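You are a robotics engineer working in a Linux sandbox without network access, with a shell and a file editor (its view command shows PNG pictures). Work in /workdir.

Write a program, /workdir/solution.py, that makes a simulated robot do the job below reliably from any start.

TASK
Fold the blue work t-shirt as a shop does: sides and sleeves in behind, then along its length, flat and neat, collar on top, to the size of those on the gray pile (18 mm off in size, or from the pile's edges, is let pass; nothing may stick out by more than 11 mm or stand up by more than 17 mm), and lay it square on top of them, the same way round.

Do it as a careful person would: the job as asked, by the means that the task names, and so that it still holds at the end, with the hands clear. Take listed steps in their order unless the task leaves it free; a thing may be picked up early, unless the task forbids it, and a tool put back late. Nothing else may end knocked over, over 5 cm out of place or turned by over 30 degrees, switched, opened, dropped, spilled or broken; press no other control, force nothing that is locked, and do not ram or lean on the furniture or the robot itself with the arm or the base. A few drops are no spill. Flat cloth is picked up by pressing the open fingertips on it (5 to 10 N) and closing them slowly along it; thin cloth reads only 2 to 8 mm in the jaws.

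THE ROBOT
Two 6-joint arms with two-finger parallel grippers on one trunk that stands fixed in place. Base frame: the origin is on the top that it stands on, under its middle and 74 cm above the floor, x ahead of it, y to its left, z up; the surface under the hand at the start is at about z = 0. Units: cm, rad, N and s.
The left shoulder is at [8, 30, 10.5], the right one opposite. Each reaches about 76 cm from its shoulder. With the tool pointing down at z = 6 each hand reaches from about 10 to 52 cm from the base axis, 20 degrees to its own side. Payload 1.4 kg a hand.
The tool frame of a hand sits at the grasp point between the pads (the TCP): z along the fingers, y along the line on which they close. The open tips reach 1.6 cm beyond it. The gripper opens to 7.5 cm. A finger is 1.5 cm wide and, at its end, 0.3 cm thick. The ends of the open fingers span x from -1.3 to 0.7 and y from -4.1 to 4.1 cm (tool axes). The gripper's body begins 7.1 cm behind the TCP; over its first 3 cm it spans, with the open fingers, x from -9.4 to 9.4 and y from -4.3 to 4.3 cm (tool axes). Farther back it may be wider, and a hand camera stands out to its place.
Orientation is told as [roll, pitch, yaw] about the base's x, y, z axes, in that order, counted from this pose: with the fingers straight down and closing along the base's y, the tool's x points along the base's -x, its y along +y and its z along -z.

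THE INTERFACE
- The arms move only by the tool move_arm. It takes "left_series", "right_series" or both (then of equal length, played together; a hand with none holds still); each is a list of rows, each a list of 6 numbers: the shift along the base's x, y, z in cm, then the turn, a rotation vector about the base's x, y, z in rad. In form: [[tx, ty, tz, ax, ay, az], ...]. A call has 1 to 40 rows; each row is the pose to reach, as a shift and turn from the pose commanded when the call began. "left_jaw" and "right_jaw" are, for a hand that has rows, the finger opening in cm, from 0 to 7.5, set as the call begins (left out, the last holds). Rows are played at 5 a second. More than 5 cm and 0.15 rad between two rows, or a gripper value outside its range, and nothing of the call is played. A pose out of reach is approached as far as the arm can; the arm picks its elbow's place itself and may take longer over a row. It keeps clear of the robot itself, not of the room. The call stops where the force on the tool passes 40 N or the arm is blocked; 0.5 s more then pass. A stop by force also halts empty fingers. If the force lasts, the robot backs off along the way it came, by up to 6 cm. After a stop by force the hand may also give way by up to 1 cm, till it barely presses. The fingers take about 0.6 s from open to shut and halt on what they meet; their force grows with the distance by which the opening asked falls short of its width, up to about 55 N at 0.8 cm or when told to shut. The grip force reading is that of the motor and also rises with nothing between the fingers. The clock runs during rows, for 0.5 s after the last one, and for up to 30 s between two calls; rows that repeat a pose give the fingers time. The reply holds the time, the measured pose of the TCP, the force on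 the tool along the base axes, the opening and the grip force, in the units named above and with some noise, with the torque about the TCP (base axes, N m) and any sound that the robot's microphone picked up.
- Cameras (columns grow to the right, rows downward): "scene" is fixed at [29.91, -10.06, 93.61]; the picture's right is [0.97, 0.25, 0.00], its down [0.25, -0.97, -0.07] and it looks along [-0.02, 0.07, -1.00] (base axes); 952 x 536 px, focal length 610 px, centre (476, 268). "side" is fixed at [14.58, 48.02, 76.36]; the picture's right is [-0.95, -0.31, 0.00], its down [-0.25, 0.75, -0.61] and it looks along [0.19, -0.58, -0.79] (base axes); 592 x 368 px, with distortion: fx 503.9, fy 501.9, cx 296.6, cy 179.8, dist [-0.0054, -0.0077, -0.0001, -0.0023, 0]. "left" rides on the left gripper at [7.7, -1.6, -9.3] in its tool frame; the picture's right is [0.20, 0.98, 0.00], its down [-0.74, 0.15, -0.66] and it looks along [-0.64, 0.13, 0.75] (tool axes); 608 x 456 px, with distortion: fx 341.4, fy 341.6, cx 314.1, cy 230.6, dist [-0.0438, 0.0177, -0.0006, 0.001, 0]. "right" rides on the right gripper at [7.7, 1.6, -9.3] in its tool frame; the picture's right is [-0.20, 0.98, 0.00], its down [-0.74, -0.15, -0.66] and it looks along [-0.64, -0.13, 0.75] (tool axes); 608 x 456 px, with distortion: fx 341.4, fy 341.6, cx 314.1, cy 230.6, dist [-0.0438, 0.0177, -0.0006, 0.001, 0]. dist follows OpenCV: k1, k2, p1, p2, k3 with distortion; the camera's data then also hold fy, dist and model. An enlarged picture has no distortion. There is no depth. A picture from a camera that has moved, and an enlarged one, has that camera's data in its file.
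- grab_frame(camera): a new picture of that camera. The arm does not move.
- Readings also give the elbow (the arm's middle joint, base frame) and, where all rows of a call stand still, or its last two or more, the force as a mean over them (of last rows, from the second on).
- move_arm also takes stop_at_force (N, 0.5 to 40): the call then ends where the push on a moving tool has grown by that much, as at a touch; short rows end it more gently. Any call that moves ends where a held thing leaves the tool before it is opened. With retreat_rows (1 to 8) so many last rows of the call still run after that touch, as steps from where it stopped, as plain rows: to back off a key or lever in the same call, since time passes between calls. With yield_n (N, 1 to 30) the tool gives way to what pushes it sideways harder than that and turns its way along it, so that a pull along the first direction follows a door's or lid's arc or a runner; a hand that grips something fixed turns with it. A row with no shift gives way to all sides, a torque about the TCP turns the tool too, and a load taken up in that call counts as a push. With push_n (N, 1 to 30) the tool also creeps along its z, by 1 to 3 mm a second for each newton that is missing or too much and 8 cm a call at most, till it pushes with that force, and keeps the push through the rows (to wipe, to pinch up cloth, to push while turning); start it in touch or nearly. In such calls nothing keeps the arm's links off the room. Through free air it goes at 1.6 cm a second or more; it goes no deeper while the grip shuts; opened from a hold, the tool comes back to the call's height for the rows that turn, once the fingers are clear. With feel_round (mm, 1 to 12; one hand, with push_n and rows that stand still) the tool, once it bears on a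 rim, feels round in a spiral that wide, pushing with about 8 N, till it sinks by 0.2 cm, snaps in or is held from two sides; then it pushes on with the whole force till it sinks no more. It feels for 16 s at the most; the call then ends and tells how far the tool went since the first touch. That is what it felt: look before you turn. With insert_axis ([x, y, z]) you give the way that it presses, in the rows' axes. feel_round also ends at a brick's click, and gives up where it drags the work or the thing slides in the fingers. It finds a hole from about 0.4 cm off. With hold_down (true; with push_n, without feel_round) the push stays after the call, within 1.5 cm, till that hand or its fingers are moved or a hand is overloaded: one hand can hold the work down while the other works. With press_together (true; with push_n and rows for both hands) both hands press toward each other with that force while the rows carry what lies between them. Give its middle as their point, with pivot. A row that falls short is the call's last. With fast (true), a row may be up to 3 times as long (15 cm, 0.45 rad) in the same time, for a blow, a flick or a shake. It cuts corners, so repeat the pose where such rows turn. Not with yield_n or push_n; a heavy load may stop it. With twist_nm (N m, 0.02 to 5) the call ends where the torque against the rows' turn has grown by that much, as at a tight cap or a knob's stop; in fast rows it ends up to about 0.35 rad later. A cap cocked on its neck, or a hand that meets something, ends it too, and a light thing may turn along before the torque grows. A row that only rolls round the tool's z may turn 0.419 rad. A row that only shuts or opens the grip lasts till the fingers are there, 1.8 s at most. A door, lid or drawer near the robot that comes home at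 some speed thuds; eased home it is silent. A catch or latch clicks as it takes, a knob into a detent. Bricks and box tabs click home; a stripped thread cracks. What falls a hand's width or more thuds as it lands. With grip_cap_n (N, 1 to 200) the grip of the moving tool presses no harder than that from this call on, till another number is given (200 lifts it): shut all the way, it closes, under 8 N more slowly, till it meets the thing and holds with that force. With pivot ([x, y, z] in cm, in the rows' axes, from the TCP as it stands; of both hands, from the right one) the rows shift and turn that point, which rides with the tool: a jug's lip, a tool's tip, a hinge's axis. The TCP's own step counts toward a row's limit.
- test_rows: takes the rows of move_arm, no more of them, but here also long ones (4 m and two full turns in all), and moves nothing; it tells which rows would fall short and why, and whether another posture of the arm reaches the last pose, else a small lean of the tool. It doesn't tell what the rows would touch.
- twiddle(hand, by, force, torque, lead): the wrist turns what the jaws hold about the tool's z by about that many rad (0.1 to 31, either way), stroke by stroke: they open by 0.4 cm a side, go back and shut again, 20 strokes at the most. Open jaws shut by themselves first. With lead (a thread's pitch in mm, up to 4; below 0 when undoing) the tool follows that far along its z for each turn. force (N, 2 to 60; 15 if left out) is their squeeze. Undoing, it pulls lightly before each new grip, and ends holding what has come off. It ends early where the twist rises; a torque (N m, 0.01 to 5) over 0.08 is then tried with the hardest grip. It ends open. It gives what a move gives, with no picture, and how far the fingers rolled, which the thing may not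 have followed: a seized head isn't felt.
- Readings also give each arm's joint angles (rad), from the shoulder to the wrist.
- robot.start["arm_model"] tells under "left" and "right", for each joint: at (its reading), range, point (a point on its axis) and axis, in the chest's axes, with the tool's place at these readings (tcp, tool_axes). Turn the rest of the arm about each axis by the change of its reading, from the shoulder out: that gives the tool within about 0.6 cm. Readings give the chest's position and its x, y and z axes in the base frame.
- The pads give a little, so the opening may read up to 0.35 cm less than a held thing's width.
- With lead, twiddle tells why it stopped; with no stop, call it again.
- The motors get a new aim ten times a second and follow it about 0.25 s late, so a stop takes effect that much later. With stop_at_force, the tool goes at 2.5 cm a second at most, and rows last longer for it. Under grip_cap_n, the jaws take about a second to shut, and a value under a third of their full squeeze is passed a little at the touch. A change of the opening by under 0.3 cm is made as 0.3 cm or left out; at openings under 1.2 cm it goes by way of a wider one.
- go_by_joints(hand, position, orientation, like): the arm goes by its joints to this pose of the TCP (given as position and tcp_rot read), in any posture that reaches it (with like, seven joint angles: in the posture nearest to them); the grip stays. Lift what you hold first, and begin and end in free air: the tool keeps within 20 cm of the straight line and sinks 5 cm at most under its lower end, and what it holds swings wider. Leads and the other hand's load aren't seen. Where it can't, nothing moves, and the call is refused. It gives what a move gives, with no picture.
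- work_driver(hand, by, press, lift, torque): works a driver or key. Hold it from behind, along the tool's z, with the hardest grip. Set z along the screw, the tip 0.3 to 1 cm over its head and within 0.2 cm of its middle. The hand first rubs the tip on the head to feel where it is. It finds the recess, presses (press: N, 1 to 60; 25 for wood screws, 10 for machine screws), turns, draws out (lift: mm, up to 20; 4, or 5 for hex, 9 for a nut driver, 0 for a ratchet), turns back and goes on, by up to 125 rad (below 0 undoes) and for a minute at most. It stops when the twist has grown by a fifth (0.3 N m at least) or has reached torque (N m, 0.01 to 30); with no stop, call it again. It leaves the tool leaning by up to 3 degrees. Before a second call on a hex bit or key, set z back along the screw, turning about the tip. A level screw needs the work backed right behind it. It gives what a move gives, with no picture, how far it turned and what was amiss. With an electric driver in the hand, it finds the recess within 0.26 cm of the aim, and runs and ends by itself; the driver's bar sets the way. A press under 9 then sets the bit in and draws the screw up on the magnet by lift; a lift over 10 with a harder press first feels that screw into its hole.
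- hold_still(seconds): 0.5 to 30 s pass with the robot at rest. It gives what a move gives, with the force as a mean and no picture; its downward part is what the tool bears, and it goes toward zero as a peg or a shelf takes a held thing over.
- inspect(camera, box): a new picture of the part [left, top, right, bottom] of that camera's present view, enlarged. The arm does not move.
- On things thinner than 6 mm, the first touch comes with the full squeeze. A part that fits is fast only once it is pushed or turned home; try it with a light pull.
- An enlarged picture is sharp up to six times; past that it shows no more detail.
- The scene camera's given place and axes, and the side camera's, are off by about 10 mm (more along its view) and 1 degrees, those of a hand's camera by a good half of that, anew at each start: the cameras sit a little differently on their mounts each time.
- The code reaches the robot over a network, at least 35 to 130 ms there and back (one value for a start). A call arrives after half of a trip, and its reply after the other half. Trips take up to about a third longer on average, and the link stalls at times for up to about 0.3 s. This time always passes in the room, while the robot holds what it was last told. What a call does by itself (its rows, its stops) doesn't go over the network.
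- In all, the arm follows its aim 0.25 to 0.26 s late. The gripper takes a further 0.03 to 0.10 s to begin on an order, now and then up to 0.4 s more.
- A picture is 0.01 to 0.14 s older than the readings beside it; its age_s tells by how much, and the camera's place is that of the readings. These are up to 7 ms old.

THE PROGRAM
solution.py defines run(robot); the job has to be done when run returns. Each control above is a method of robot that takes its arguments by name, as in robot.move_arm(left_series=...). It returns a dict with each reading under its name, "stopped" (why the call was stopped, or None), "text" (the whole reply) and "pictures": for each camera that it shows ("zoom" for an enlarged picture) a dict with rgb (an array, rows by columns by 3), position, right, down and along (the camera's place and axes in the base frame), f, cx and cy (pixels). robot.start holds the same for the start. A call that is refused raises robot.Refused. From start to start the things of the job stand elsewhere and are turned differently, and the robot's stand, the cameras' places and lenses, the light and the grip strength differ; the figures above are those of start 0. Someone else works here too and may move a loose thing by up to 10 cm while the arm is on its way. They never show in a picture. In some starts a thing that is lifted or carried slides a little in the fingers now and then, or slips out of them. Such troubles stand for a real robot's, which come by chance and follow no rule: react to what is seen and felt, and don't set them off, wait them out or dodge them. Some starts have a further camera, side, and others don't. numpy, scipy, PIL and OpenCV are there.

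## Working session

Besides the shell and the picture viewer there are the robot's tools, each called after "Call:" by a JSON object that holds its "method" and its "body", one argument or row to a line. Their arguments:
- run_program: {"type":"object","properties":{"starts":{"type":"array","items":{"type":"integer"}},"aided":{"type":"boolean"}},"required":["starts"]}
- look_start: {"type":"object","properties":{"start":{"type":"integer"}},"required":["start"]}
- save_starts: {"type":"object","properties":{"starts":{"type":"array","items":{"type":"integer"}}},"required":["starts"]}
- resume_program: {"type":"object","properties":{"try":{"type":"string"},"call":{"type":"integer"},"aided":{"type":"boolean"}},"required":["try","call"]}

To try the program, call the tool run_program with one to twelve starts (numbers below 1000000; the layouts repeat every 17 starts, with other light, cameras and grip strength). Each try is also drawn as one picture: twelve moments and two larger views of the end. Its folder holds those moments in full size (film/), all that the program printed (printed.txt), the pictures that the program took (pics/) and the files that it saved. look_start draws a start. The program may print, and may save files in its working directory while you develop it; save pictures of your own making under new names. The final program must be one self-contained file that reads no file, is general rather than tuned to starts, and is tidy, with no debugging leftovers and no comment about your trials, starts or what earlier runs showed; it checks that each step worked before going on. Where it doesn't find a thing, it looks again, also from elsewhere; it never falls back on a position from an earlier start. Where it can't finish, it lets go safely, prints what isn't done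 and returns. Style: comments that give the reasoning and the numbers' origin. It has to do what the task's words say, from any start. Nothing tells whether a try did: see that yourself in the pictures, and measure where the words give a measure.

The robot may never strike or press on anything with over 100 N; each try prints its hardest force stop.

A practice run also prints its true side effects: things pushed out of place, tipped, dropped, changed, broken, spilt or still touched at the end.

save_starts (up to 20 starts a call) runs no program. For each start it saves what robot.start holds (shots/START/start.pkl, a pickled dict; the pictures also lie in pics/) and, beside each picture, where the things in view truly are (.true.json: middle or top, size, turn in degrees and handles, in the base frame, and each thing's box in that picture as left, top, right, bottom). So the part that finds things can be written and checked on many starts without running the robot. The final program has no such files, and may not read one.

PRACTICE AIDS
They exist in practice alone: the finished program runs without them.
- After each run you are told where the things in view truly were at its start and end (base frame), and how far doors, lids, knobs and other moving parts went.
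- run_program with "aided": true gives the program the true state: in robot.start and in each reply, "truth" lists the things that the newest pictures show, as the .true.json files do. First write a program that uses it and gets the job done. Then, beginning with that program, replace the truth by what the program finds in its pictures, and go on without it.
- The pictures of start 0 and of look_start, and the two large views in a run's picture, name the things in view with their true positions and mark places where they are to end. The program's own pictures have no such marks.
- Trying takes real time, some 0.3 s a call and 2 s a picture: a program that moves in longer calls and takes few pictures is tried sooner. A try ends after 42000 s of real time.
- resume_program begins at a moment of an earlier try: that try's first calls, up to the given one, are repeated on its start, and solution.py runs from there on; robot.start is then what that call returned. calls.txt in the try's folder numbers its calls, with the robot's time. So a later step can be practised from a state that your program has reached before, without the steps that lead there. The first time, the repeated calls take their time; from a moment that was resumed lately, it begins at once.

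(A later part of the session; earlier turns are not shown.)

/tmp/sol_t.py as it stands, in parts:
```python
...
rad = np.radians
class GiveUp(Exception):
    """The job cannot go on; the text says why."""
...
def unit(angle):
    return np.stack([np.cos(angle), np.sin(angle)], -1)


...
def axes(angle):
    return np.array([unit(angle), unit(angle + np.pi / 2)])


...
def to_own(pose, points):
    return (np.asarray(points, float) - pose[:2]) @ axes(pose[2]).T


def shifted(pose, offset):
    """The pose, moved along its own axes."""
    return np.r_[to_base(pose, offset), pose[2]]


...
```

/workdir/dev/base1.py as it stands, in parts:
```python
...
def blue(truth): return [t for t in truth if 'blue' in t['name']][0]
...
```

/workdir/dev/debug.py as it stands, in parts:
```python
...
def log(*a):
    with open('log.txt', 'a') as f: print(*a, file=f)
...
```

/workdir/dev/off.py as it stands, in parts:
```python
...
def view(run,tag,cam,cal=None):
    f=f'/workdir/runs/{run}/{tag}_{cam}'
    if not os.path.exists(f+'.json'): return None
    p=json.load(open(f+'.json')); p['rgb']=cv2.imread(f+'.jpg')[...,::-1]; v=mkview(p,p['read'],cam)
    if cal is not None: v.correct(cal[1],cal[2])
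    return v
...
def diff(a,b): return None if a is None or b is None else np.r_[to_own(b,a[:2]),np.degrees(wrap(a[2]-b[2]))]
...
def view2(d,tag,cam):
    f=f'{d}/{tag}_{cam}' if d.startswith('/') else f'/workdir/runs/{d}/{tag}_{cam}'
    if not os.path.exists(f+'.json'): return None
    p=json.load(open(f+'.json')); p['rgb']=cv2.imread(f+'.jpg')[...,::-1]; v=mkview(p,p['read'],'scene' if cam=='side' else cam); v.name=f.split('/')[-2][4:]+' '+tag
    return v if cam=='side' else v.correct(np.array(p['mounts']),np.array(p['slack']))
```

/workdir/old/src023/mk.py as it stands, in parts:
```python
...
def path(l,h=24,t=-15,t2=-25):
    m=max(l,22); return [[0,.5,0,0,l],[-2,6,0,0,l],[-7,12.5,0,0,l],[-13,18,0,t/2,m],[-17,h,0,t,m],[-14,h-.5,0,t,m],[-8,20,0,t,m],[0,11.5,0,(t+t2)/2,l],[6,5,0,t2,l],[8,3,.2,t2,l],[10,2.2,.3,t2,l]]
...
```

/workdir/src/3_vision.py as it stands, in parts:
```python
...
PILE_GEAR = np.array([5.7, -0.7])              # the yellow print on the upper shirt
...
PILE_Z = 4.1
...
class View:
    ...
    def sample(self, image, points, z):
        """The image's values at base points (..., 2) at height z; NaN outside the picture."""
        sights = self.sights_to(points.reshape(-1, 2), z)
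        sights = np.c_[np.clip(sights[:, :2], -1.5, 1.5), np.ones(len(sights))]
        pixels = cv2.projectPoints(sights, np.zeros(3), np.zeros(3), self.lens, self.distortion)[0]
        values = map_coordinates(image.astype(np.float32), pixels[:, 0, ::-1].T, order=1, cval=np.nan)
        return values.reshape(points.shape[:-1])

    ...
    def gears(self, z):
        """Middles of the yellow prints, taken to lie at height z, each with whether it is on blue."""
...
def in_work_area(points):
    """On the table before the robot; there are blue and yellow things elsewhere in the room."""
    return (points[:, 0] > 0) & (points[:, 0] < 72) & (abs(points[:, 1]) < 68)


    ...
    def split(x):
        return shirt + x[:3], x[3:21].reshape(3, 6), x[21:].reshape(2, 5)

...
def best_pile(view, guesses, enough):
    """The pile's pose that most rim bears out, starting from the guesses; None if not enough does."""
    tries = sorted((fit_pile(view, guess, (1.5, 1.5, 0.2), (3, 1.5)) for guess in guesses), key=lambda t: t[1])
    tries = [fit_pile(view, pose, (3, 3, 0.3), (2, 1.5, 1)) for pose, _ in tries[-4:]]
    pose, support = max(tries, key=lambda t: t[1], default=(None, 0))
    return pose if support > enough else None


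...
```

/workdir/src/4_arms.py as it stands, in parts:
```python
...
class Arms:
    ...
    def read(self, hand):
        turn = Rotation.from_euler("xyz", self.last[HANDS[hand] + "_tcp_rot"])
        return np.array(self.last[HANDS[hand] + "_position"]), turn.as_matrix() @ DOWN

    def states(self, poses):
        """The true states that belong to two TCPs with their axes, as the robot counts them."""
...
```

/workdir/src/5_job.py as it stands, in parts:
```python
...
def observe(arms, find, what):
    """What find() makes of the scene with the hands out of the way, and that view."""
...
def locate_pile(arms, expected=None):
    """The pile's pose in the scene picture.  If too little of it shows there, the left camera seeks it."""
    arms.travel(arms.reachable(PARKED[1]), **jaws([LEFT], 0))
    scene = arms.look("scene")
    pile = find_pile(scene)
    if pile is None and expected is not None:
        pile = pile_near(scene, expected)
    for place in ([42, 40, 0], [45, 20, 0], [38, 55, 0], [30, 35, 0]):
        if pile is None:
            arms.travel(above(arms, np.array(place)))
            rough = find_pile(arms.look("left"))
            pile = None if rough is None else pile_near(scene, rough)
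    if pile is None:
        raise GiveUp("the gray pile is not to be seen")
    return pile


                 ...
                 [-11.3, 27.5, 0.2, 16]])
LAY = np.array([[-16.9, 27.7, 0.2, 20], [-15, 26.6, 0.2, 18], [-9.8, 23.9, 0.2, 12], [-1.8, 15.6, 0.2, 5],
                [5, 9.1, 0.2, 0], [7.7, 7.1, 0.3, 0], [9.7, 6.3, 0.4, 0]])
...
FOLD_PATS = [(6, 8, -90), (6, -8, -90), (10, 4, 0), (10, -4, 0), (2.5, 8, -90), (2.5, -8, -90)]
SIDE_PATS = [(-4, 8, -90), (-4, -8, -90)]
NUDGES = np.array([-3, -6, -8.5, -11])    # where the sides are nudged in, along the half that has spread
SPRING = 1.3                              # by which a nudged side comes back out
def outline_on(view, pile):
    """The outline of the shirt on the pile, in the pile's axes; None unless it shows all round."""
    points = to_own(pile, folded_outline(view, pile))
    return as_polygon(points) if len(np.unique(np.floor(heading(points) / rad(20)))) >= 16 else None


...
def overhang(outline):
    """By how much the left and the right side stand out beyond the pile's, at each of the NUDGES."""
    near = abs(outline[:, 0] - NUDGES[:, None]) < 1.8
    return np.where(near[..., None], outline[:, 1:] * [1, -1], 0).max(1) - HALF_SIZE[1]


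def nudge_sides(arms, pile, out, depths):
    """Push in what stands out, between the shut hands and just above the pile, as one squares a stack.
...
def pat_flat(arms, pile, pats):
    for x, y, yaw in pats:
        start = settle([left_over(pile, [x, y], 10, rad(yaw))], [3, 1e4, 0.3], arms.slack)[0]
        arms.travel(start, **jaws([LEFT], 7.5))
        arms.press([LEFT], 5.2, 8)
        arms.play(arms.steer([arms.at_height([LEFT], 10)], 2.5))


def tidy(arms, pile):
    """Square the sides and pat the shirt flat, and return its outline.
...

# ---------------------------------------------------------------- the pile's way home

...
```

```bash
cd /workdir; cat src/3_vision.py
```

```text
# ---------------------------------------------------------------- the things
# Outlines are measured from pictures, in cm.  A shirt's heading runs from its collar to its hem,
# which on a folded one is from the collar to the fold.

# The spread shirt, from the back of its neck: collar point, shoulder, sleeve, armpit, hem.
HALF_SHIRT = np.array([[0, 0], [-0.15, 2.2], [-0.6, 4.3], [-1.65, 5.8], [-0.5, 6.85], [1.45, 12.1],
                       [3.45, 17.2], [9.55, 27.45], [10.55, 28.15], [20.25, 22.1], [18.65, 18.23],
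                       [48.15, 18.23]])
SHIRT = np.vstack([HALF_SHIRT * [1, -1], HALF_SHIRT[:0:-1]])
SHIRT_Z = 0.3

# A gray folded shirt, from its middle; it fills 24.4 by 21.5 cm.
FOLDED = np.array([[10.9, -9.1], [11.6, -3.7], [11.8, 2.3], [11.3, 9.4], [9.3, 9.5], [5.3, 10.2],
                   [-8.2, 10.3], [-9.8, 9.3], [-10.5, 5.7], [-11.8, 4.3], [-11, 0], [-11.6, -2.7],
                   [-11.6, -9.3], [-9.2, -9.3], [-8.3, -10.6], [2.7, -9.9], [8.7, -9.2]])
HALF_SIZE = np.array([12.2, 10.75])
PILE_GEAR = np.array([5.7, -0.7])              # the yellow print on the upper shirt
LOWER_SHIRT = np.array([-0.6, -0.4, rad(-3)])  # the lower shirt's pose in the upper one's axes
PILE_Z = 4.1


# ---------------------------------------------------------------- pictures

class View:
    """A picture, its camera, and what the robot itself hides in it."""

    def __init__(self, picture, balls, hand=None, tip=None, tool=None, opening=0.0):
        smooth = cv2.GaussianBlur(picture["rgb"].astype(np.float32), (0, 0), 1.0)
        red, green, blue = np.moveaxis(smooth, -1, 0)
        total = red + green + blue + 30    # shares ignore the exposure; 30 drowns the dark noise
        self.red, self.light, self.white = red, total, np.minimum(red, blue)
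        self.blueness = (blue - red) / total    # 0.2 to 0.3 on the shirt, up to 0.13 on the post
        self.blue = self.blueness > 0.1
        self.yellow = (green - blue) / total > 0.17
        self.lens = np.array([[picture["f"], 0, picture["cx"]],
                              [0, picture.get("fy", picture["f"]), picture["cy"]], [0, 0, 1.0]])
        self.distortion = np.array(picture.get("dist", np.zeros(5)), float)
        self.place = np.array(picture["position"], float)
        self.turn = Rotation.from_matrix(np.array([picture[k] for k in ("right", "down", "along")]).T)
        self.told = self.place, self.turn, tip, tool
        self.balls, self.hand, self.tip, self.tool, self.opening = balls, hand, tip, tool, opening

    def correct(self, mounts, slack):
        """Apply the mount's error (shift and turn; on a hand, in the tool's axes) and the wrist's."""
        place, turn, tip, tool = self.told
        frame, mount = (np.eye(3), mounts[2]) if self.hand is None else (tool, mounts[self.hand])
        self.place, self.turn = place + frame @ mount[:3], Rotation.from_rotvec(frame @ mount[3:]) * turn
        if self.hand is not None:
            wrist = Rotation.from_rotvec(slack_turn(self.hand, tip, tool, slack[self.hand]))
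            self.tool = wrist.as_matrix() @ tool
            self.tip = tip + slack_shift(self.hand, tip, self.tool, slack[self.hand])
            self.place, self.turn = self.tip + wrist.apply(self.place - tip), wrist * self.turn
        return self

    def sights(self, pixels):
        """Lines of sight through the pixels, in the camera's axes."""
        if len(pixels) == 0:
            return np.zeros((0, 3))
        flat = cv2.undistortPoints(np.asarray(pixels, float)[:, None], self.lens, self.distortion)
        return np.c_[flat[:, 0], np.ones(len(pixels))]

    def on_level(self, sights, z):
        """Where the lines of sight cross height z, and the pixels per cm there."""
        rays = sights @ self.turn.as_matrix().T
        depth = (z - self.place[2]) / np.minimum(rays[:, 2], -0.01)
        return self.place[:2] + rays[:, :2] * depth[:, None], self.lens[0, 0] / depth

    def sights_to(self, points, z):
        seen = (np.c_[points, np.broadcast_to(z, len(points))] - self.place) @ self.turn.as_matrix()
        return seen / np.maximum(seen[:, 2:], 1e-3)

    def sample(self, image, points, z):
        """The image's values at base points (..., 2) at height z; NaN outside the picture."""
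        sights = self.sights_to(points.reshape(-1, 2), z)
        sights = np.c_[np.clip(sights[:, :2], -1.5, 1.5), np.ones(len(sights))]
        pixels = cv2.projectPoints(sights, np.zeros(3), np.zeros(3), self.lens, self.distortion)[0]
        values = map_coordinates(image.astype(np.float32), pixels[:, 0, ::-1].T, order=1, cval=np.nan)
        return values.reshape(points.shape[:-1])

    def clear(self, sights, room=2):
        """Which lines of sight pass the robot by, with so many cm of room."""
        rays = sights @ self.turn.as_matrix().T
        rays /= np.linalg.norm(rays, axis=1, keepdims=True)
        free = rays[:, 2] < -0.3
        for hand, balls in enumerate(self.balls):
            if hand == self.hand:
                # Its own fingers make a wedge in the tool's plane x = 0.7.
                eye, way = (self.place - self.tip) @ self.tool, rays @ self.tool
                hit = eye + way * ((0.7 - eye[0]) / np.minimum(way[:, :1], -1e-6))
                free &= (hit[:, 2] > 0.5) | (abs(abs(hit[:, 1]) - self.opening / 2) > 0.5 - hit[:, 2] / 3)
            else:
                miss = np.linalg.norm(np.cross(rays[:, None], balls - self.place), axis=-1)
                free &= (miss > HIDING + room).all(1)
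        return free

    def blue_edge(self):
        """Lines of sight to the blue cloth's edge, every third pixel, where nothing hides it."""
        mask = cv2.morphologyEx(self.blue.astype(np.uint8), cv2.MORPH_OPEN, np.ones((3, 3)))
        mask = cv2.morphologyEx(mask, cv2.MORPH_CLOSE, np.ones((7, 7)))
        contours = cv2.findContours(mask, cv2.RETR_EXTERNAL, cv2.CHAIN_APPROX_NONE)[0]
        found, steps = [np.zeros((0, 3))], np.arange(-5, 7.1, 0.5)
        for contour in contours:
            points = contour[:, 0].astype(float)
            normals = unit(heading(np.roll(points, -4, 0) - np.roll(points, 4, 0)) + np.pi / 2)[::3]
            points = points[::3]

            def across(image, offsets):
                at = points[:, None] + normals[:, None] * offsets[:, None]
                return map_coordinates(image.astype(np.float32), [at[..., 1], at[..., 0]], order=1, cval=-1)

            if cv2.contourArea(contour) < 400 or np.percentile(across(self.blueness, steps[:1]), 70) < 0.16:
                continue
            # Colour is blurred more than brightness, so against the table the step in red is used.
            # A step more than 2.5 px out is the rim of a shadow.
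            red = across(self.red, steps)
            shift = steps[np.diff(red).argmax(1)] + 0.25
            on_table = (red[:, -1] > 1.8 * red[:, 0] + 15) & (shift < 2.5)
            printed = (across(self.blue | self.yellow, np.arange(6, 20, 2)) > 0.5).sum(1) > 1
            sights = self.sights(points + normals * (shift * on_table)[:, None])
            unhidden = np.where(on_table, self.clear(sights, 0), self.clear(sights))
            found.append(sights[(red.min(1) >= 0) & ~printed & unhidden])
        return np.vstack(found)

    def fingertips(self):
        """Line of sight to the hand's own shut fingertips, if they show against the cloth."""
        rows, columns = np.mgrid[-10:26, -20:21]
        wedge = (rows > 0) & (abs(columns) < 4.5 + 0.33 * rows)
        left, top = np.int32(self.lens[:2, 2] - [65, 95])    # they are some 45 px above the centre
        window = ~(self.blue | self.yellow)[top:top + 130, left:left + 130]
        fit = cv2.matchTemplate(window.astype(np.float32), wedge.astype(np.float32), cv2.TM_SQDIFF)
        misfit, _, (column, row), _ = cv2.minMaxLoc(fit)
        return self.sights([[left + column + 20, top + row + 10]] if misfit < 0.12 * wedge.size else [])

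    def gears(self, z):
        """Middles of the yellow prints, taken to lie at height z, each with whether it is on blue."""
        mask = cv2.morphologyEx(self.yellow.astype(np.uint8), cv2.MORPH_OPEN, np.ones((3, 3)))
        for contour in cv2.findContours(mask, cv2.RETR_EXTERNAL, cv2.CHAIN_APPROX_NONE)[0]:
            rim = self.on_level(self.sights(contour[:, 0]), z)[0]
            middle, radius = cv2.minEnclosingCircle(rim.astype(np.float32))
            if 2.5 < radius < 5.5 and in_work_area(rim).all():    # the print is 7.8 cm across
                around = self.sample(self.blue, middle + 5 * unit(np.arange(0, 6.3, 0.3)), z)
                yield np.array(middle), np.nansum(around) > 5


def in_work_area(points):
    """On the table before the robot; there are blue and yellow things elsewhere in the room."""
    return (points[:, 0] > 0) & (points[:, 0] < 72) & (abs(points[:, 1]) < 68)


def blue_outline(view, z):
    points = view.on_level(view.blue_edge(), z)[0]
    return points[in_work_area(points)]


def match(polygon, points, guess, widths=(4, 4, 2, 2, 1, 0.7, 0.7), spread=(20, 20, 1)):
    """The pose near guess that lays the polygon on the points, and the share that then fits."""
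    own = to_own(guess, points)
    change, left = robust_fit(lambda x: outside(polygon, to_own(x, own)), spread, widths)
    return shifted(guess, change[:2]) + [0, 0, change[2]], np.mean(abs(left) < 1.5 * widths[-1])


def find_spread_shirt(view, polygon=SHIRT, enough=0.65):
    """The shirt's pose, tried from twelve headings, or None."""
    points = blue_outline(view, SHIRT_Z)
    if len(points) < 60:
        return None
    middle = (points.min(0) + points.max(0)) / 2
    tries = [match(polygon, points[::5], np.r_[middle - [23, polygon[:, 1].mean()] @ axes(a), a],
                   (8, 8, 4, 4, 2, 2, 1)) for a in rad(np.arange(-150, 181, 30))]
    pose, share = match(polygon, points, max(tries, key=lambda t: t[1])[0])
    return np.r_[pose[:2], wrap(pose[2])] if share > enough else None


def calibrate(views, shirt):
    """Fit the shirt's pose, the cameras' mounts and the hands' slack to the shirt's known outline.

    The fingertips, which the hands' cameras see and the readings place, tie it all to the base.
    The spreads are the errors that the robot's description gives.  Returns pose, mounts (left,
    right, scene), slack and the share of the outline that fits.
    """
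    edges = [view.blue_edge()[::2] for view in views]
    edges = [e[in_work_area(view.on_level(e, SHIRT_Z)[0])] for view, e in zip(views, edges)]
    tips = [(view, sight) for view in views if view.hand is not None for sight in view.fingertips()]

    def split(x):
        return shirt + x[:3], x[3:21].reshape(3, 6), x[21:].reshape(2, 5)

    def residuals(x):
        pose, mounts, slack = split(x)
        points, scales = zip(*[v.correct(mounts, slack).on_level(e, SHIRT_Z) for v, e in zip(views, edges)])
        found = [outside(SHIRT, to_own(pose, np.vstack(points))) * np.concatenate(scales)]
        for view, sight in tips:
            tip = view.tip + view.tool @ [0.4, 0, 0]    # the tips' corner on the camera's side
            found.append(np.repeat(view.lens @ (view.sights_to([tip[:2]], tip[2])[0] - sight), 6))
        return np.concatenate(found)

    spread = ([3, 3, 0.04] + ([0.4] * 3 + [0.008] * 3) * 2 + [1, 1, 2] + [0.015] * 3
              + ([0.05] * 3 + [0.3] * 2) * 2)
    x, left = robust_fit(residuals, spread, (40, 40, 20, 15, 8, 8, 4, 4, 3, 3))
    return *split(x), np.mean(abs(left) < 4)


def pile_edges(view, upper, reach):
    """Where the pile's rim shows against the table, looked for within reach of where it is expected.

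    Returns rows of: the rim's point and normal in the upper shirt's axes, and the point seen.
    Each shirt is taken as its outline at two heights.
    """
    sides = np.roll(FOLDED, -1, 0) - FOLDED
    counts = np.ceil(np.linalg.norm(sides, axis=1) / 0.7).astype(int)
    rim = np.vstack([p + np.outer((np.arange(n) + 0.5) / n, s) for p, s, n in zip(FOLDED, sides, counts)])
    normals = np.repeat(unit(heading(sides) - np.pi / 2), counts, 0)
    lower = shifted(upper, LOWER_SHIRT[:2]) + [0, 0, LOWER_SHIRT[2]]
    levels = [(upper, 3.6), (upper, 2.7), (lower, 1.5), (lower, 0.5)]
    steps, found = np.arange(-reach, reach, 0.08), [np.zeros((0, 6))]
    for pose, z in levels:
        sights = view.sights_to(to_base(pose, rim), z)
        outermost = view.clear(sights)
        for other, other_z in levels:
            outermost &= outside(FOLDED, to_own(other, view.on_level(sights, other_z)[0])) > -0.01
        if outermost.any():
            points, out = rim[outermost], normals[outermost]
            across = to_base(pose, points[:, None] + out[:, None] * steps[:, None])
            light = view.sample(view.light, across, z)
            rise = np.nan_to_num(light[:, 4:] - light[:, :-4]) / np.nan_to_num(light, nan=1).max(1, keepdims=True)
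            rows, best = np.arange(len(points)), rise.argmax(1) + 2
            near = abs(steps - steps[best, None]) < 0.6
            gray = np.where(near, view.sample(view.blue, across, z), 0).sum(1) < 1
            seen = np.c_[to_own(upper, to_base(pose, points)), out @ axes(pose[2] - upper[2]), across[rows, best]]
            found.append(seen[gray & (rise.max(1) > 0.12)])
    return np.vstack(found)


def fit_pile(view, guess, spread, reaches):
    """The upper gray shirt's pose, and how many cm of rim bear it out."""
    def residuals(x):
        return ((to_own(guess + x, seen[:, 4:]) - seen[:, :2]) * seen[:, 2:4]).sum(1)

    pose = guess
    for reach in reaches:
        seen = pile_edges(view, pose, reach)
        change, left = robust_fit(residuals, spread, np.maximum(reach * np.array([0.6, 0.4, 0.25, 0.25]), 0.7))
        pose = guess + change
    return pose, 0.7 * np.sum(abs(left) < 0.45)


def best_pile(view, guesses, enough):
    """The pile's pose that most rim bears out, starting from the guesses; None if not enough does."""
    tries = sorted((fit_pile(view, guess, (1.5, 1.5, 0.2), (3, 1.5)) for guess in guesses), key=lambda t: t[1])
    tries = [fit_pile(view, pose, (3, 3, 0.3), (2, 1.5, 1)) for pose, _ in tries[-4:]]
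    pose, support = max(tries, key=lambda t: t[1], default=(None, 0))
    return pose if support > enough else None


def find_pile(view):
    """The pile's pose, from the print that is not on blue and the rim round it, or None."""
    return best_pile(view, [np.r_[gear - PILE_GEAR @ axes(a), a] for gear, on_blue in view.gears(PILE_Z)
                            if not on_blue for a in rad(np.arange(-160, 181, 20))], 30)


def pile_near(view, rough):
    """The pile's pose within about 3 cm of a rough one, or None; a side and a corner are enough."""
    return best_pile(view, rough + [[0, 0, 0], [2, 0, 0], [-2, 0, 0], [0, 2, 0], [0, -2, 0]], 15)


def side_line(points, side, start, end):
    """Line (slope, offset) through a side's points between start and end along the own x.

    Points within the line count for less: white lettering on an edge looks like a notch.
    """
    points = points[(points[:, 0] > start) & (points[:, 0] < end) & (points[:, 1] * side > 6)]
    if len(points) < 6 or np.ptp(points[:, 0]) < 0.3 * (end - start):
        return None
    line = np.polyfit(*points.T, 1)
    for _ in range(5):
        beyond = side * (points[:, 1] - np.polyval(line, points[:, 0]))
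        line = np.polyfit(*points.T, 1, w=1 / (1 + np.maximum(beyond / 1.5, -beyond / 0.4) ** 2))
    return line


def square_up(points, pose, half_length):
    """Lay a rectangle on an outline, starting from pose.

    Its heading is the mean of the two sides' and the front edge's.  Returns the pose, the lines of
    the left, right and front edges in its axes, and its half length; or None if an edge is missing.
    """
    for _ in range(4):
        own = to_own(pose, points)
        lines = [side_line(own, side, 4 - half_length, half_length - 1.5) for side in (1, -1)]
        lines.append(side_line(own[own[:, 0] > half_length - 4, ::-1], 1, -7.5, 7.5))
        back = own[(own[:, 0] < -6) & (abs(own[:, 1]) < 9), 0]
        if any(line is None for line in lines) or len(back) < 6:
            return None
        left, right, front = lines
        half_length = (front[1] - back.min()) / 2
        middle = [front[1] - half_length, (left[1] + right[1]) / 2]
        pose = np.r_[to_base(pose, middle), pose[2] + np.arctan((left[0] + right[0] - front[0]) / 3)]
    return pose, lines, half_length


def find_folded(view, z, near):
    """square_up() for the blue cloth, wherever it lies, heading within 45 degrees of near."""
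    points = blue_outline(view, z)
    if len(points) < 40:
        return None
    angle = rad(cv2.minAreaRect(points.astype(np.float32))[2])
    angle = near + wrap(4 * (angle - near)) / 4
    own = points @ axes(angle).T
    middle = (own.min(0) + own.max(0)) / 2 @ axes(angle)
    return square_up(points, np.r_[middle, angle], np.ptp(own[:, 0]) / 2)


def lettering(view, near, z):
    """The pose of the white lettering across the chest, which lies within 4 cm of near; or None."""
    grid = np.mgrid[-4:4:0.1, -7.5:7.5:0.1].reshape(2, -1).T
    white = np.nan_to_num(view.sample(view.white, to_base(near, grid), z))
    cloth, ink = np.percentile(white, [50, 98])
    points = grid[white > (cloth + ink) / 2]
    if ink < 1.6 * cloth or len(points) < 200:
        return None
    line = np.array([0, np.median(points[:, 0])])
    for width in (2, 1.2, 1):    # the letters are 1.3 cm high
        points = points[abs(points[:, 0] - np.polyval(line, points[:, 1])) < width]
        line = np.polyfit(points[:, 1], points[:, 0], 1)
    if np.ptp(points[:, 1]) < 9:
        return None
    middle = (points[:, 1].min() + points[:, 1].max()) / 2
    return shifted(near, [np.polyval(line, middle), middle]) - [0, 0, np.arctan(line[0])]


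def folded_outline(view, pile):
    """The outline of the shirt that lies on the pile, which is near that pose.

    The camera sees its lowest layer on the near side and its highest on the far side; either way
    that is the height which puts the rim inmost.
    """
    sights, middle = view.blue_edge(), pile[None, :2]
    low, high = (view.on_level(sights, PILE_Z + layer)[0] for layer in (0.5, 1.9))
    points = np.where(distances(low, middle) < distances(high, middle), low, high)
    return points[in_work_area(points)]


def as_polygon(points):
    """An outline round the origin as an anticlockwise polygon, with a corner every 6 degrees."""
    sectors = np.floor(heading(points) / rad(6))
    return np.array([np.median(points[sectors == sector], axis=0) for sector in np.unique(sectors)])


def find_shape(view, shape, guess):
    """The folded shirt's pose, from what shows of its known outline (a third will do), or None."""
    points = folded_outline(view, guess)
    if len(points) < 40:
        return None
    pose, share = match(shape, points, guess, (8, 8, 4, 4, 2, 1, 0.7, 0.7), (10, 10, 0.3))
    return pose if share > 0.6 else None
```

```bash
cd /workdir; cat src/4_arms.py; cat dev/gear.py; cat dev/mk2.py; cat dev/debug.py
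```

```text
# ---------------------------------------------------------------- moving

BOTH = [LEFT, RIGHT]
# Two places beside the work, from which the hands hide none of it.
PARKED = np.array([[[24, 52, 14, rad(30), 0, 0], [29, -48, 12, rad(10), 0, 0]],
                   [[17, 57, 14, rad(60), 0, 0], [27, -55, 14, rad(-20), 0, 0]]])
EMPTY = 0.12    # a single layer of cloth, doubled by the pinch, reads 0.17 cm


class Arms:
    """Plays rows of states for both hands, and takes pictures."""

    def __init__(self, robot):
        self.robot, self.last = robot, robot.start
        self.sent = [self.read(hand) for hand in BOTH]
        self.learn(np.zeros((3, 6)), np.zeros((2, 5)))

    def learn(self, mounts, slack):
        self.mounts, self.slack = mounts, slack
        self.aim = self.states(self.sent)

    def read(self, hand):
        turn = Rotation.from_euler("xyz", self.last[HANDS[hand] + "_tcp_rot"])
        return np.array(self.last[HANDS[hand] + "_position"]), turn.as_matrix() @ DOWN

    def states(self, poses):
        """The true states that belong to two TCPs with their axes, as the robot counts them."""
        found = []
        for hand, (tcp, frame) in enumerate(poses):
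            tip, slack = tcp + TIP * frame[:, 2], self.slack[hand]
            frame = Rotation.from_rotvec(slack_turn(hand, tip, frame, slack)).as_matrix() @ frame
            yaw, tilt, lean = Rotation.from_matrix(frame @ DOWN).as_euler("ZXY") * [1, 1, -1]
            outward = heading(tip[:2] - FEET[hand])
            found.append(np.r_[tip + slack_shift(hand, tip, frame, slack), outward + wrap(yaw - outward), tilt, lean])
        return np.array(found)

    def where(self):
        return self.states([self.read(hand) for hand in BOTH])

    def widths(self):
        return np.array([self.last[name + "_gripper_width"] for name in HANDS])

    def look(self, camera):
        picture = self.robot.grab_frame(camera=camera)["pictures"][camera]
        balls = [arm_shape(hand, state, self.slack[hand])[1] for hand, state in enumerate(self.where())]
        if camera not in HANDS:
            return View(picture, balls).correct(self.mounts, self.slack)
        hand = HANDS.index(camera)
        tcp, frame = self.read(hand)
        view = View(picture, balls, hand, tcp + TIP * frame[:, 2], frame, self.widths()[hand])
        return view.correct(self.mounts, self.slack)

    def play(self, rows, **options):
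        """Go through the rows, the first of which stands for the present aim.  False if cut short."""
        rows = np.concatenate([self.aim[None], rows[1:]])
        # A row may be 5 cm and 0.15 rad long; longer ones are divided.
        frames = tool_axes(rows)
        turns = np.arccos(np.clip(((frames[1:] * frames[:-1]).sum((-1, -2)) - 1) / 2, -1, 1))
        lengths = np.maximum(np.linalg.norm(np.diff(rows[..., :3], axis=0), axis=-1) / 4.7, turns / 0.14)
        parts = 1 + lengths.max(1).astype(int)
        rows = np.concatenate([np.linspace(a, b, n + 1)[1:] for a, b, n in zip(rows, rows[1:], parts)])
        for call in np.array_split(rows, (len(rows) + 39) // 40):
            series, ends = {}, []
            for hand, (start, start_frame) in enumerate(self.sent):
                tcp, frame = command(hand, call[:, hand], self.slack[hand])
                turn = Rotation.from_matrix(frame @ start_frame.T).as_rotvec()
                series[HANDS[hand] + "_series"] = np.c_[tcp - start, turn].round(5).tolist()
                ends.append((tcp[-1], frame[-1]))
            self.last = self.robot.move_arm(**series, **options)
            self.sent, self.aim = ends, call[-1].copy()
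            if self.last["stopped"] or "out of reach" in self.last["text"]:
                self.sent, self.aim = [self.read(hand) for hand in BOTH], self.where()
                return False
        return True

    def go(self, goal, step=4.4, **options):
        count = int(np.linalg.norm((goal - self.aim)[:, :3], axis=1).max() / step) + 2
        return self.play(np.linspace(self.aim, goal, count), **options)

    def at_height(self, hands, z, states=None):
        states = np.array(self.aim if states is None else states)
        states[hands, 2] = z
        return states

    def reachable(self, states):
        return settle([states], [1, 0.3, 0.3], self.slack)[0]

    def steer(self, way, step):
        """Rows from the present aim along the way, within the arms' limits."""
        rows = paced([self.aim, *way], step)
        stiffness = np.tile([1, 0.3, 0.6], (len(rows), 2, 1))
        stiffness[0] = 1e4
        return settle(rows, stiffness, self.slack)

    def travel(self, goal, height=11, **options):
        """Empty hands go straight up, across at least at that height, and down to the goal."""
        for attempt in range(3):
            start, end = (self.at_height(BOTH, np.maximum(s[:, 2], height), s) for s in (self.aim, goal))
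            # If they were in each other's way, one goes after the other.
            first = [np.array([start[LEFT], end[RIGHT]]), np.array([end[LEFT], start[RIGHT]])]
            rows = paced([self.aim, start, *first[:attempt][-1:], end, goal], 4.2, 0.11)
            stiffness = np.full((len(rows), 1, 1), 0.05)
            stiffness[[0, -1]] = 1e4
            self.play(settle(rows, stiffness, self.slack), **options)
            if abs((self.aim - goal) * [1, 1, 1, 8, 8, 8]).max() < 1:
                return
        raise GiveUp("the hands' way is blocked")

    def set_jaws(self, hands, opening):
        self.go(self.aim, grip_cap_n=40, **jaws(hands, opening))
        for _ in range(3):
            if abs(self.widths()[hands] - opening).max() > 1.6:
                self.go(self.aim)

    def press(self, hands, floor, force):
        """Set the fingertips on cloth that lies at about the height floor, with that force.

        Friction spoils the force readings, so the arm's own give is used: it presses with
        225 / r newtons for each cm that its aim lies too deep, r cm from its first axis.
        """
        self.go(self.at_height(hands, floor - 0.7), step=1.7)
        here = self.where()
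        depth = here[:, 2] - force * np.linalg.norm(here[:, :2] - FEET, axis=1) / 225
        self.go(self.at_height(hands, depth[hands]))

    def pinch(self, hands, opening, floor, force, thickness):
        """Pinch up cloth from just above it.  A hand that gets too few layers tries again, harder."""
        for attempt in range(3):
            if attempt:
                self.go(self.at_height(hands, floor + 1))
                self.set_jaws(hands, min(opening + attempt * 0.75, 7.5))
                self.go(self.at_height(hands, floor + 3))
            self.press(hands, floor, force + 1.5 * attempt)
            self.set_jaws(hands, 0)
            hands = [hand for hand in hands if self.widths()[hand] < thickness]
            if not hands:
                return
        if self.widths()[hands].min() < EMPTY:
            raise GiveUp("the fingers get no hold of the cloth")

    def carry(self, hands, rows):
        """Play the rows from the nearest one on, and go on after a stop while those hands hold cloth."""
        for _ in range(4):
            rows = rows[np.linalg.norm((rows - self.aim)[..., :3], axis=(1, 2)).argmin():]
            done = len(rows) < 2 or self.play(rows)
            if np.any(self.widths()[hands] < EMPTY):
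                return False
            if done:
                return True
            rows = rows[1:]
        return False

    def let_go(self, opening):
        """Open both hands and draw the fingers out along their own length."""
        self.set_jaws(BOTH, opening)
        back_off = np.c_[3 * tool_axes(self.aim)[..., 2], np.zeros((2, 3))]
        self.play(self.steer([self.aim - back_off], 3))


def jaws(hands, opening):
    return {HANDS[hand] + "_jaw": opening for hand in hands}


# gear.py RUN... : the print against the rim's fit, and both against the truth
exec(open('/workdir/dev/off.py').read())
sys.path.insert(0,'/workdir/dev'); from ev import states
np.set_printoptions(precision=1,sign=' ',floatmode='fixed'); R=[]
for r in sys.argv[1:]:
  for run in sorted(glob.glob(f'/workdir/runs/{r}_start*'),key=lambda r:int(r.split('start')[1])):
    S=states(run); L=open(run+'/log.txt').read(); q=sorted(os.path.basename(f)[:3] for f in glob.glob(run+'/q*_scene.json'))[-1]
    est=np.array(re.findall(r'^pile \[(.*?)\]',L,re.M)[-1].split(),float); est[2]=rad(est[2]); v=view2(run,q,'scene'); t,up,lo=S['g01']
    g=[m for m,b in v.gears(PILE_Z) if not b]
    if not g: print(run,'no gear'); continue
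    row=np.r_[to_own(est,g[0])-PILE_GEAR,diff(est,up),to_own(up,g[0])-PILE_GEAR,diff(lo,up)]; R.append(row)
    if abs(row[:2]).max()>.5 or abs(row[4])>2.5: print(run[-11:],row)
R=np.array(R); print('gear-fit | fit-true | gear-true | lo-up'); print(np.round(R.mean(0),2).tolist(),np.round(R.std(0),2).tolist(),sep='\n')
print(np.polyfit(R[:,8],R[:,1],1).tolist(),np.corrcoef(R[:,8],R[:,1])[0,1],np.polyfit(R[:,9],R[:,4],1).tolist())
import sys,json,glob,pickle,re,numpy as np
def mk(default,var={},res={}):
    V={};R={}
    for s,d in var.items():
        k=round(float(pickle.load(open(f'/workdir/shots/{s}/start.pkl','rb'))['pictures']['scene']['position'][0]),2); assert k not in V; V[k]=d
    for run,(code,d) in res.items():
        j=json.load(open(sorted(glob.glob(f'/workdir/runs/{run}/[gpd]0*_scene.json'))[0])); m=re.search(r'PILE \w+ \[([-\d.]+), ([-\d.]+), 3.\d\] ([-\d.]+)',open(f'/workdir/runs/{run}/log.txt').read())
        R[j['position'][0]]=dict(mounts=j['mounts'],slack=j['slack'],pile=[float(m[1]),float(m[2]),float(m[3])*np.pi/180],code=code,V=d)
    open('/workdir/solution.py','w').write(''.join(open(f).read() for f in sorted(glob.glob('/workdir/src/*.py')))+f'\nDEFAULT={default!r}\nVAR={V!r}\nRES={R!r}\n'+open('/workdir/dev/debug.py').read())
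    print(list(var),list(res))


# ================================================================ practice hooks
import json, time, sys, traceback
np.set_printoptions(suppress=True, precision=2, linewidth=220)
V = dict(DEFAULT)
STAGE = ['s', 0]; T0 = time.time(); CALLS = [0]; LASTPILE = {}
def log(*a):
    with open('log.txt', 'a') as f: print(*a, file=f)
def snap(arms, *cams):
    for c in cams:
        try: arms.robot.grab_frame(camera=c)
        except arms.robot.Refused: pass
class Spy:
    def __init__(s, r): s.r = r; s.start = s.last = r.start; s.Refused = r.Refused; s.arms = None; s.moved = True
    def move_arm(s, **a):
        o = s.last = s.r.move_arm(**a); CALLS[0] += 1; s.moved = True; return o
    def grab_frame(s, camera):
        if camera == 'side' and 'side' not in s.start['pictures'] and not RESUME: raise s.Refused('none')
        o = s.r.grab_frame(camera=camera); CALLS[0] += 1; p = o['pictures'][camera]
        STAGE[1] += s.moved; s.moved = False; tag = '%s%02d' % tuple(STAGE)
        cv2.imwrite(f'{tag}_{camera}.jpg', p['rgb'][..., ::-1], [1, 95])
        json.dump({**{k: np.asarray(v).tolist() for k, v in p.items() if k != 'rgb'}, 'truth': o.get('truth'), 'mounts': s.arms.mounts.tolist(), 'slack': s.arms.slack.tolist(),
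                   'read': {k: np.asarray(v).tolist() for k, v in s.last.items() if k.startswith(('left', 'right'))}}, open(f'{tag}_{camera}.json', 'w'))
        for t in o.get('truth') or []:
            if 'blue' in t['name'] and camera == 'scene': log('  TRUTH', tag, CALLS[0], json.dumps({k: v for k, v in t.items() if k not in ('box', 'name')}))
            if 'gray' in t['name'] and LASTPILE.get(t['centre'][2] > 2) != (t['centre'], t['yaw']):
                LASTPILE[t['centre'][2] > 2] = (t['centre'], t['yaw']); log('  PILE', tag, t['centre'], t['yaw'] - 90)
        return {k: v for k, v in o.items() if k != 'truth'}
_play = Arms.play
def play(self, rows, **kw):
    self.robot.arms = self; m = margins(np.asarray(rows), self.slack); want = np.array(rows[-1]); ok = _play(self, rows, **kw); o = self.last
    who = '<'.join(f.name for f in traceback.extract_stack()[-2:-5:-1])
    log(f"[{CALLS[0]}] {STAGE[0]} {who} n={len(rows)-1} t={o['t']:.1f} real={time.time()-T0:.0f}", '' if m.min() > 0 else f"!! margin {m.min():.2f} at {np.unravel_index(m.argmin(), m.shape)[0]}:{m.min(0).argmin()}")
    for h, x in enumerate(self.where()):
        if np.ptp(np.asarray(rows)[:, h], axis=0).max() > .05 or HANDS[h] + '_jaw' in kw:
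            log('    ', HANDS[h], x[:3], np.degrees(x[3:]).round(), 'err', (x - want[h])[:3], 'F', o[HANDS[h] + '_ft_force'], 'w', o[HANDS[h] + '_gripper_width'])
    extra = [l for l in o['text'].split('\n') if not l.startswith(('left_', 'right_', 't:', 'chest', 'stops so far', 'left joints', 'right joints'))]; extra = [l.replace(' hand out of reach, approached as far as the arm can', '') for l in extra]
    if extra and extra != ['']: log('     !! TEXT', extra)
    return ok
Arms.play = play
def staged(name, letter):
    f = globals()[name]
    def g(*a, **k):
        l = letter(*a) if callable(letter) else letter
        if l != STAGE[0]: STAGE[:] = [l, 0]
        return f(*a, **k)
    globals()[name] = g
staged('fold_side', lambda arms, side, *a: 'a' if side == FAR else 'b'); staged('fold_onto_pile', 'c'); staged('fetch_pile', 'q'); staged('lift_strip', 'g')
staged('lay_on_pile', 'h'); staged('put_back', 'f')
def hook(name, before=None, after=None):
    f = globals()[name]
    def g(*a, **k):
        if before: before(*a)
        r = f(*a, **k)
        if after: after(r, *a)
        return r
    globals()[name] = g
def dg(p): return None if p is None else np.r_[p[:2], np.degrees(p[2])]
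hook('calibrate', after=lambda r, *a: log('cal', r[3], np.degrees(r[2][:, :3]).ravel(), r[2][:, 3:].ravel()))
hook('locate_pile', after=lambda r, *a: log('pile', dg(r)))
hook('beside', after=lambda r, strip, home: log('BESIDE', dg(r), 'strip', dg(strip[0])))
hook('lettering', after=lambda r, v, near, z: log('letters', None if r is None else np.r_[to_own(near, r[:2]), np.degrees(r[2] - near[2])], dg(near)))
hook('lay_on_pile', before=lambda arms, pile: log('LAYON', dg(pile)))
hook('laid_off', after=lambda r, *a: log('OFF', '%s%02d' % tuple(STAGE), r))
hook('follow', after=lambda r, arms, pose, path: path[0][1] > 20 and snap(arms, 'scene'))
_tidy = tidy
def tidy(arms, pile):
    outline = _tidy(arms, pile)
    for pats in V.get('extra', []):
        pat_flat(arms, pile, pats); outline = observe(arms, lambda view: outline_on(view, pile), "the shirt on the pile")[0]
    return outline
hook('pat_flat', before=lambda *a: log('PAT', a[2]))
staged('tidy', 'e')
hook('overhang', after=lambda r, *a: log('OVER', '%s%02d' % tuple(STAGE), r.T.ravel()))
hook('outline_on', after=lambda r, *a: log('JUDGE', None if r is None else edges_off(r)))
hook('put_back', before=lambda arms, *a: snap(arms, 'side'), after=lambda r, *a: log('BACKOK', r))
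hook('next_stop', before=lambda pile, home, side, *a: log('BACK', side, to_own(home, pile[:2]), round(np.degrees(pile[2] - home[2]))))
def low_views(arms, pile):
    keep = list(STAGE); STAGE[:] = ['v', 10 * keep[1]]
    for a in (90, 40):
        yaw = rad([-a, a]); arms.travel(arms.reachable(over(pile, -20 * unit(yaw), 2.5, yaw, 0, rad(35))), 11, **jaws(BOTH, 7.5)); snap(arms, 'left', 'right')
    arms.travel(arms.reachable(PARKED[0]), 11); STAGE[:] = keep
_run = run
RESUME = {}
def run(robot):
    spy = Spy(robot)
    V.update(VAR.get(round(float(robot.start['pictures']['scene']['position'][0]), 2), {})); log(V); exec(V.get('all', '') + '\n' + V.get('do', ''), globals())
    try: _run(spy)
    except Exception: log('!! CRASH', traceback.format_exc()); raise
    STAGE[:] = ['z', 0]; snap(spy.arms, 'scene', 'side')
```

```bash
cd /workdir; cp -r src old/src038b; python3 - <<'E'
import re
p='src/5_job.py'; s=open(p).read()
old=s[s.index('def tidy(arms, pile):'):s.index("# ---------------------------------------------------------------- the pile's way home")]
new='''def tidy(arms, pile):
    """Square the sides and pat the shirt flat, and return its outline.

    A nudge raises the cloth and a pat spreads it, so they take turns, and the pats come last.
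    """
    def look():
        return observe(arms, lambda view: outline_on(view, pile), "the shirt on the pile")[0]

    nudge_sides(arms, pile, overhang(look()), SPRING)
    out = overhang(look())
    depths = SPRING + np.clip(out, 0, 1)    # what still stands out springs back farther
    nudge_sides(arms, pile, out, depths)
    pat_flat(arms, pile, FOLD_PATS)
    nudge_sides(arms, pile, overhang(look()), depths)
    pat_flat(arms, pile, SIDE_PATS)
    return look()


'''
s=s.replace(old,new)
s=s.replace("SIDE_PATS = [(-4, 8, -90), (-4, -8, -90)]","SIDE_PATS = [(-4, 8, -90), (-4, -8, -90), (-1, 4, -90), (-1, -4, -90)]")
s=s.replace("""LAY = np.array([[-16.9, 27.7, 0.2, 20], [-15, 26.6, 0.2, 18], [-9.8, 23.9, 0.2, 12], [-1.8, 15.6, 0.2, 5],""","""LAY = np.array([[-16.9, 27.5, 0.2, 20], [-15, 26.4, 0.2, 18], [-9.8, 23.7, 0.2, 12], [-1.8, 15.4, 0.2, 5],""")
s=s.replace('''        raise GiveUp("the gray pile is not to be seen")
    return pile
''','''        raise GiveUp("the gray pile is not to be seen")
    return by_print(scene, pile)
''')
open(p,'w').write(s)
p='src/3_vision.py'; s=open(p).read()
s=s.replace("PILE_GEAR = np.array([5.7, -0.7])              #","PILE_GEAR = np.array([6.1, -0.8])              #")
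s=s.replace('''        """Middles of the yellow prints, taken to lie at height z, each with whether it is on blue."""''','''        """Middles and radii of the yellow prints that are not on blue, taken to lie at height z."""''')
s=s.replace('''                around = self.sample(self.blue, middle + 5 * unit(np.arange(0, 6.3, 0.3)), z)
                yield np.array(middle), np.nansum(around) > 5
''','''                if np.nansum(self.sample(self.blue, middle + 5 * unit(np.arange(0, 6.3, 0.3)), z)) <= 5:
                    yield np.array(middle), radius
''')
s=s.replace('''    """The pile's pose, from the print that is not on blue and the rim round it, or None."""
    return best_pile(view, [np.r_[gear - PILE_GEAR @ axes(a), a] for gear, on_blue in view.gears(PILE_Z)
                            if not on_blue for a in rad(np.arange(-160, 181, 20))], 30)
''','''    """The pile's pose, from its print and the rim round it, or None."""
    return best_pile(view, [np.r_[gear - PILE_GEAR @ axes(a), a] for gear, _ in view.gears(PILE_Z)
                            for a in rad(np.arange(-160, 181, 20))], 30)


def by_print(view, pile):
    """The pile's pose, set right by the print if that shows whole: the rim is the lower shirt's too."""
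    for gear, radius in view.gears(PILE_Z):
        miss = to_own(pile, gear) - PILE_GEAR
        if radius > 3.6 and np.linalg.norm(miss) < 2:
            return shifted(pile, miss)
    return pile
''')
open(p,'w').write(s)
E
grep -n "gears" src/*.py; cat dev/off.py | head -40
```

```text
src/3_vision.py:134:    def gears(self, z):
src/3_vision.py:257:    return best_pile(view, [np.r_[gear - PILE_GEAR @ axes(a), a] for gear, _ in view.gears(PILE_Z)
src/3_vision.py:263:    for gear, radius in view.gears(PILE_Z):
# offline harness for the perception in src/
import sys,json,glob,os,time,re,pickle
exec(''.join(open(f).read() for f in sorted(glob.glob('/workdir/src/[123]_*.py'))))
np.set_printoptions(suppress=True,precision=2,linewidth=200)
def truth0(n): return sum([json.load(open(f))['things'] for f in sorted(glob.glob(f'/workdir/shots/{n}/pics/000_*.true.json'))],[])
def tblue(T): return [t for t in T if 'blue' in t['name']][0]
def tshirt(T):
    c=np.array(tblue(T)['own_corners'])[:,:2]; f=heading(c[0]-c[1])+np.pi/2; return np.r_[(c[0]+c[1])/2-48.15*unit(f),f]
def tpile(T):
    t=[t for t in T if 'gray' in t['name'] and t['centre'][2]>2]; return np.r_[t[0]['centre'][:2],rad(t[0]['yaw']-90)] if t else None
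def mkview(p,o,cam):
    tips=[];tools=[];balls=[]
    for i,h in enumerate(HANDS):
        M=Rotation.from_euler('xyz',o[h+'_tcp_rot']); R=M.as_matrix()@DOWN; tip=np.array(o[h+'_position'])+TIP*R[:,2]; tips.append(tip); tools.append(R)
        balls.append(arm_shape(i,np.r_[tip,M.as_euler('ZXY')*[1,1,-1]],np.zeros(5))[1])
    if cam=='scene': v=View(p,balls)
    else: i=HANDS.index(cam); v=View(p,balls,i,tips[i],tools[i],o[cam+'_gripper_width'])
    v.truth=p.get('truth') or []; v.rgb=p['rgb']; v.tips=tips; return v
def view(run,tag,cam,cal=None):
    f=f'/workdir/runs/{run}/{tag}_{cam}'
    if not os.path.exists(f+'.json'): return None
    p=json.load(open(f+'.json')); p['rgb']=cv2.imread(f+'.jpg')[...,::-1]; v=mkview(p,p['read'],cam)
    if cal is not None: v.correct(cal[1],cal[2])
    return v
def view0(n):
    o=pickle.load(open(f'/workdir/shots/{n}/start.pkl','rb')); return mkview(o['pictures']['scene'],o,'scene')
def diff(a,b): return None if a is None or b is None else np.r_[to_own(b,a[:2]),np.degrees(wrap(a[2]-b[2]))]
def pix(v,P,z):
    s=v.sights_to(np.asarray(P,float).reshape(-1,2),z); s=np.c_[np.clip(s[:,:2],-1.5,1.5),np.ones(len(s))]
    return cv2.projectPoints(s,np.zeros(3),np.zeros(3),v.lens,v.distortion)[0][:,0] if len(s) else np.zeros((0,2))
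def canvas(v): return np.ascontiguousarray((255*(v.rgb[...,::-1]/255.)**.7).astype(np.uint8))
def dots(im,v,P,z,c,r=1):
    for q in pix(v,P,z): cv2.circle(im,(int(round(q[0])),int(round(q[1]))),r,c,-1)
def poly(im,v,P,z,c):
    P=np.asarray(P,float); P=np.vstack([np.linspace(a,b,6) for a,b in zip(P,np.roll(P,-1,0))]); cv2.polylines(im,[np.round(pix(v,P,z)*4).astype(np.int32)],True,c,1,cv2.LINE_AA,2)
def sheet(ims,cols,w,out='/tmp/m.png'):
    ims=[cv2.resize(i,(w,int(i.shape[0]*w/i.shape[1])),interpolation=cv2.INTER_AREA) for i in ims]; h=max(i.shape[0] for i in ims); ims=[np.pad(i,((0,h-i.shape[0]),(0,0),(0,0))) for i in ims]
    while len(ims)%cols: ims.append(0*ims[0])
    cv2.imwrite(out,np.vstack([np.hstack(ims[i:i+cols]) for i in range(0,len(ims),cols)]))
def view2(d,tag,cam):
```

```bash
cd /workdir; cat > dev/gear2.py <<'E'
exec(open('/workdir/dev/off.py').read())
sys.path.insert(0,'/workdir/dev'); from ev import states
np.set_printoptions(precision=1,sign=' ',floatmode='fixed'); R=[]
for r in sys.argv[1:]:
  for run in sorted(glob.glob(f'/workdir/runs/{r}_start*'),key=lambda r:int(r.split('start')[1])):
    S=states(run); L=open(run+'/log.txt').read(); q=sorted(os.path.basename(f)[:3] for f in glob.glob(run+'/q*_scene.json'))[-1]
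    est=np.array(re.findall(r'^pile \[(.*?)\]',L,re.M)[-1].split(),float); est[2]=rad(est[2]); v=view2(run,q,'scene'); t,up,lo=S['g01']
    g=list(v.gears(PILE_Z)); e2=by_print(v,est)
    row=np.r_[diff(est,up),diff(e2,up),[r for _,r in g][:1] or [0]]
    if abs(row[:2]).max()<5: R.append(row)
    if abs(row[:2]-row[3:5]).max()>.4: print(run[-11:],row)
R=np.array(R); print(np.round(R.mean(0),2).tolist(),np.round(R.std(0),2).tolist(),R[:,6].min(),R[:,6].max(),sep='\n')
E
timeout 500 python3 dev/gear2.py 035 036 037 038
```

```text
[-0.54, 0.16, 0.17, -0.54, 0.16, 0.17, 3.34]
[0.47, 0.59, 1.18, 0.47, 0.59, 1.18, 0.13]
3.0515477657318115
3.5992956161499023
```

```bash
cd /workdir; python3 - <<'E'
p='src/3_vision.py'; s=open(p).read()
s=s.replace('"""Middles and radii of the yellow prints that are not on blue, taken to lie at height z."""','"""Middles of the yellow prints that are not on blue, at height z; each with whether all of it shows."""')
s=s.replace('''            if 2.5 < radius < 5.5 and in_work_area(rim).all():    # the print is 7.8 cm across
                if np.nansum(self.sample(self.blue, middle + 5 * unit(np.arange(0, 6.3, 0.3)), z)) <= 5:
                    yield np.array(middle), radius
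''','''            if 2.5 < radius < 5.5 and in_work_area(rim).all():    # the print is 7 cm across
                around = self.sample(self.blue, middle + 5 * unit(np.arange(0, 6.3, 0.3)), z)
                if np.nansum(around) <= 5:
                    yield np.array(middle), np.isfinite(around).all()
''')
s=s.replace('''    for gear, radius in view.gears(PILE_Z):
        miss = to_own(pile, gear) - PILE_GEAR
        if radius > 3.6 and np.linalg.norm(miss) < 2:''','''    for gear, whole in view.gears(PILE_Z):
        miss = to_own(pile, gear) - PILE_GEAR
        if whole and np.linalg.norm(miss) < 2:''')
open(p,'w').write(s)
E
timeout 500 python3 dev/gear2.py 035 036 037 038
```

```text
/035_start8 [-0.3  0.2  3.2 -0.1 -0.7  3.2  1.0]
035_start14 [-0.9  0.8  2.5 -0.8  0.1  2.5  1.0]
/037_start8 [-0.3  0.3  3.1 -0.2 -0.5  3.1  1.0]
038_start39 [-0.3  1.0  0.6 -0.3  0.5  0.6  1.0]
038_start50 [-0.1  1.7  2.7 -0.1  0.5  2.7  1.0]
[-0.54, 0.16, 0.17, -0.55, 0.07, 0.17, 1.0]
[0.47, 0.59, 1.18, 0.48, 0.52, 1.18, 0.0]
1.0
1.0
```

```bash
cd /workdir; cat > /tmp/mk.py <<'E'
import sys; sys.path.insert(0,'/workdir/dev'); from mk2 import mk
if __name__=='__main__':
    mk({},{},{})
E
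cp /tmp/mk.py dev/mk039.py; python3 /tmp/mk.py; cd /tmp/dry; (timeout 500 python3 /workdir/dev/fake3.py 2 10 2>&1 | tail -15); (timeout 200 python3 /workdir/dev/fake2.py 0 2>&1 | tail -8)
```

```text
[] []
Done: the folded shirt lies on the pile.
2 t 312 cpu 14.0 BESIDE [39.5  13.47 -3.  ] strip [ 38.97 -17.53   3.97] BACK 1 [ 7.35 24.27] 10 BACK 1 [ 6.84 10.84] -17 JUDGE [-0.62  0.56  0.09  0.96] JUDGE [-0.62  0.56  0.09  0.96] JUDGE [-0.62  0.56  0.09  0.96] JUDGE [-0.62  0.56  0.09  0.96] BACK -1 [-12.24 -22.24] -8 BACK -1 [ -5.73 -10.87] -56 BACK -1 [0.41 0.9 ] -1 BACKOK True
Done: the folded shirt lies on the pile.
10 t 307 cpu 13.1 BESIDE [38.  13.5 -3. ] strip [ 39.03 -17.5    4.02] BACK 1 [-3.23 24.7 ] -19 BACK 1 [-3.83 11.81] 16 JUDGE [-0.51  0.6   0.1   0.72] JUDGE [-0.51  0.6   0.1   0.72] JUDGE [-0.51  0.6   0.1   0.72] JUDGE [-0.51  0.6   0.1   0.72] BACK -1 [ 11.48 -21.94] 16 BACK -1 [  4.37 -11.25] 48 BACK -1 [-0.48  0.31] -6 BACKOK True
Done: the folded shirt lies on the pile.
0 t 254 cpu 10.6 BESIDE [39.5 13.5 -3. ] strip [ 39.04 -17.5    4.12] BACK 1 [ 3.02 24.06] -7 BACK 1 [ 1.15 11.57] -11 JUDGE [-0.44 -1.37 -0.04 -1.13] JUDGE [-0.44 -1.37 -0.04 -1.13] JUDGE [-0.44 -1.37 -0.04 -1.13] JUDGE [-0.44 -1.37 -0.04 -1.13] BACK -1 [  0.08 -24.64] 7 BACK -1 [ -0.8  -11.86] -4 BACK -1 [-0.81  0.74] -2 BACKOK True
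```

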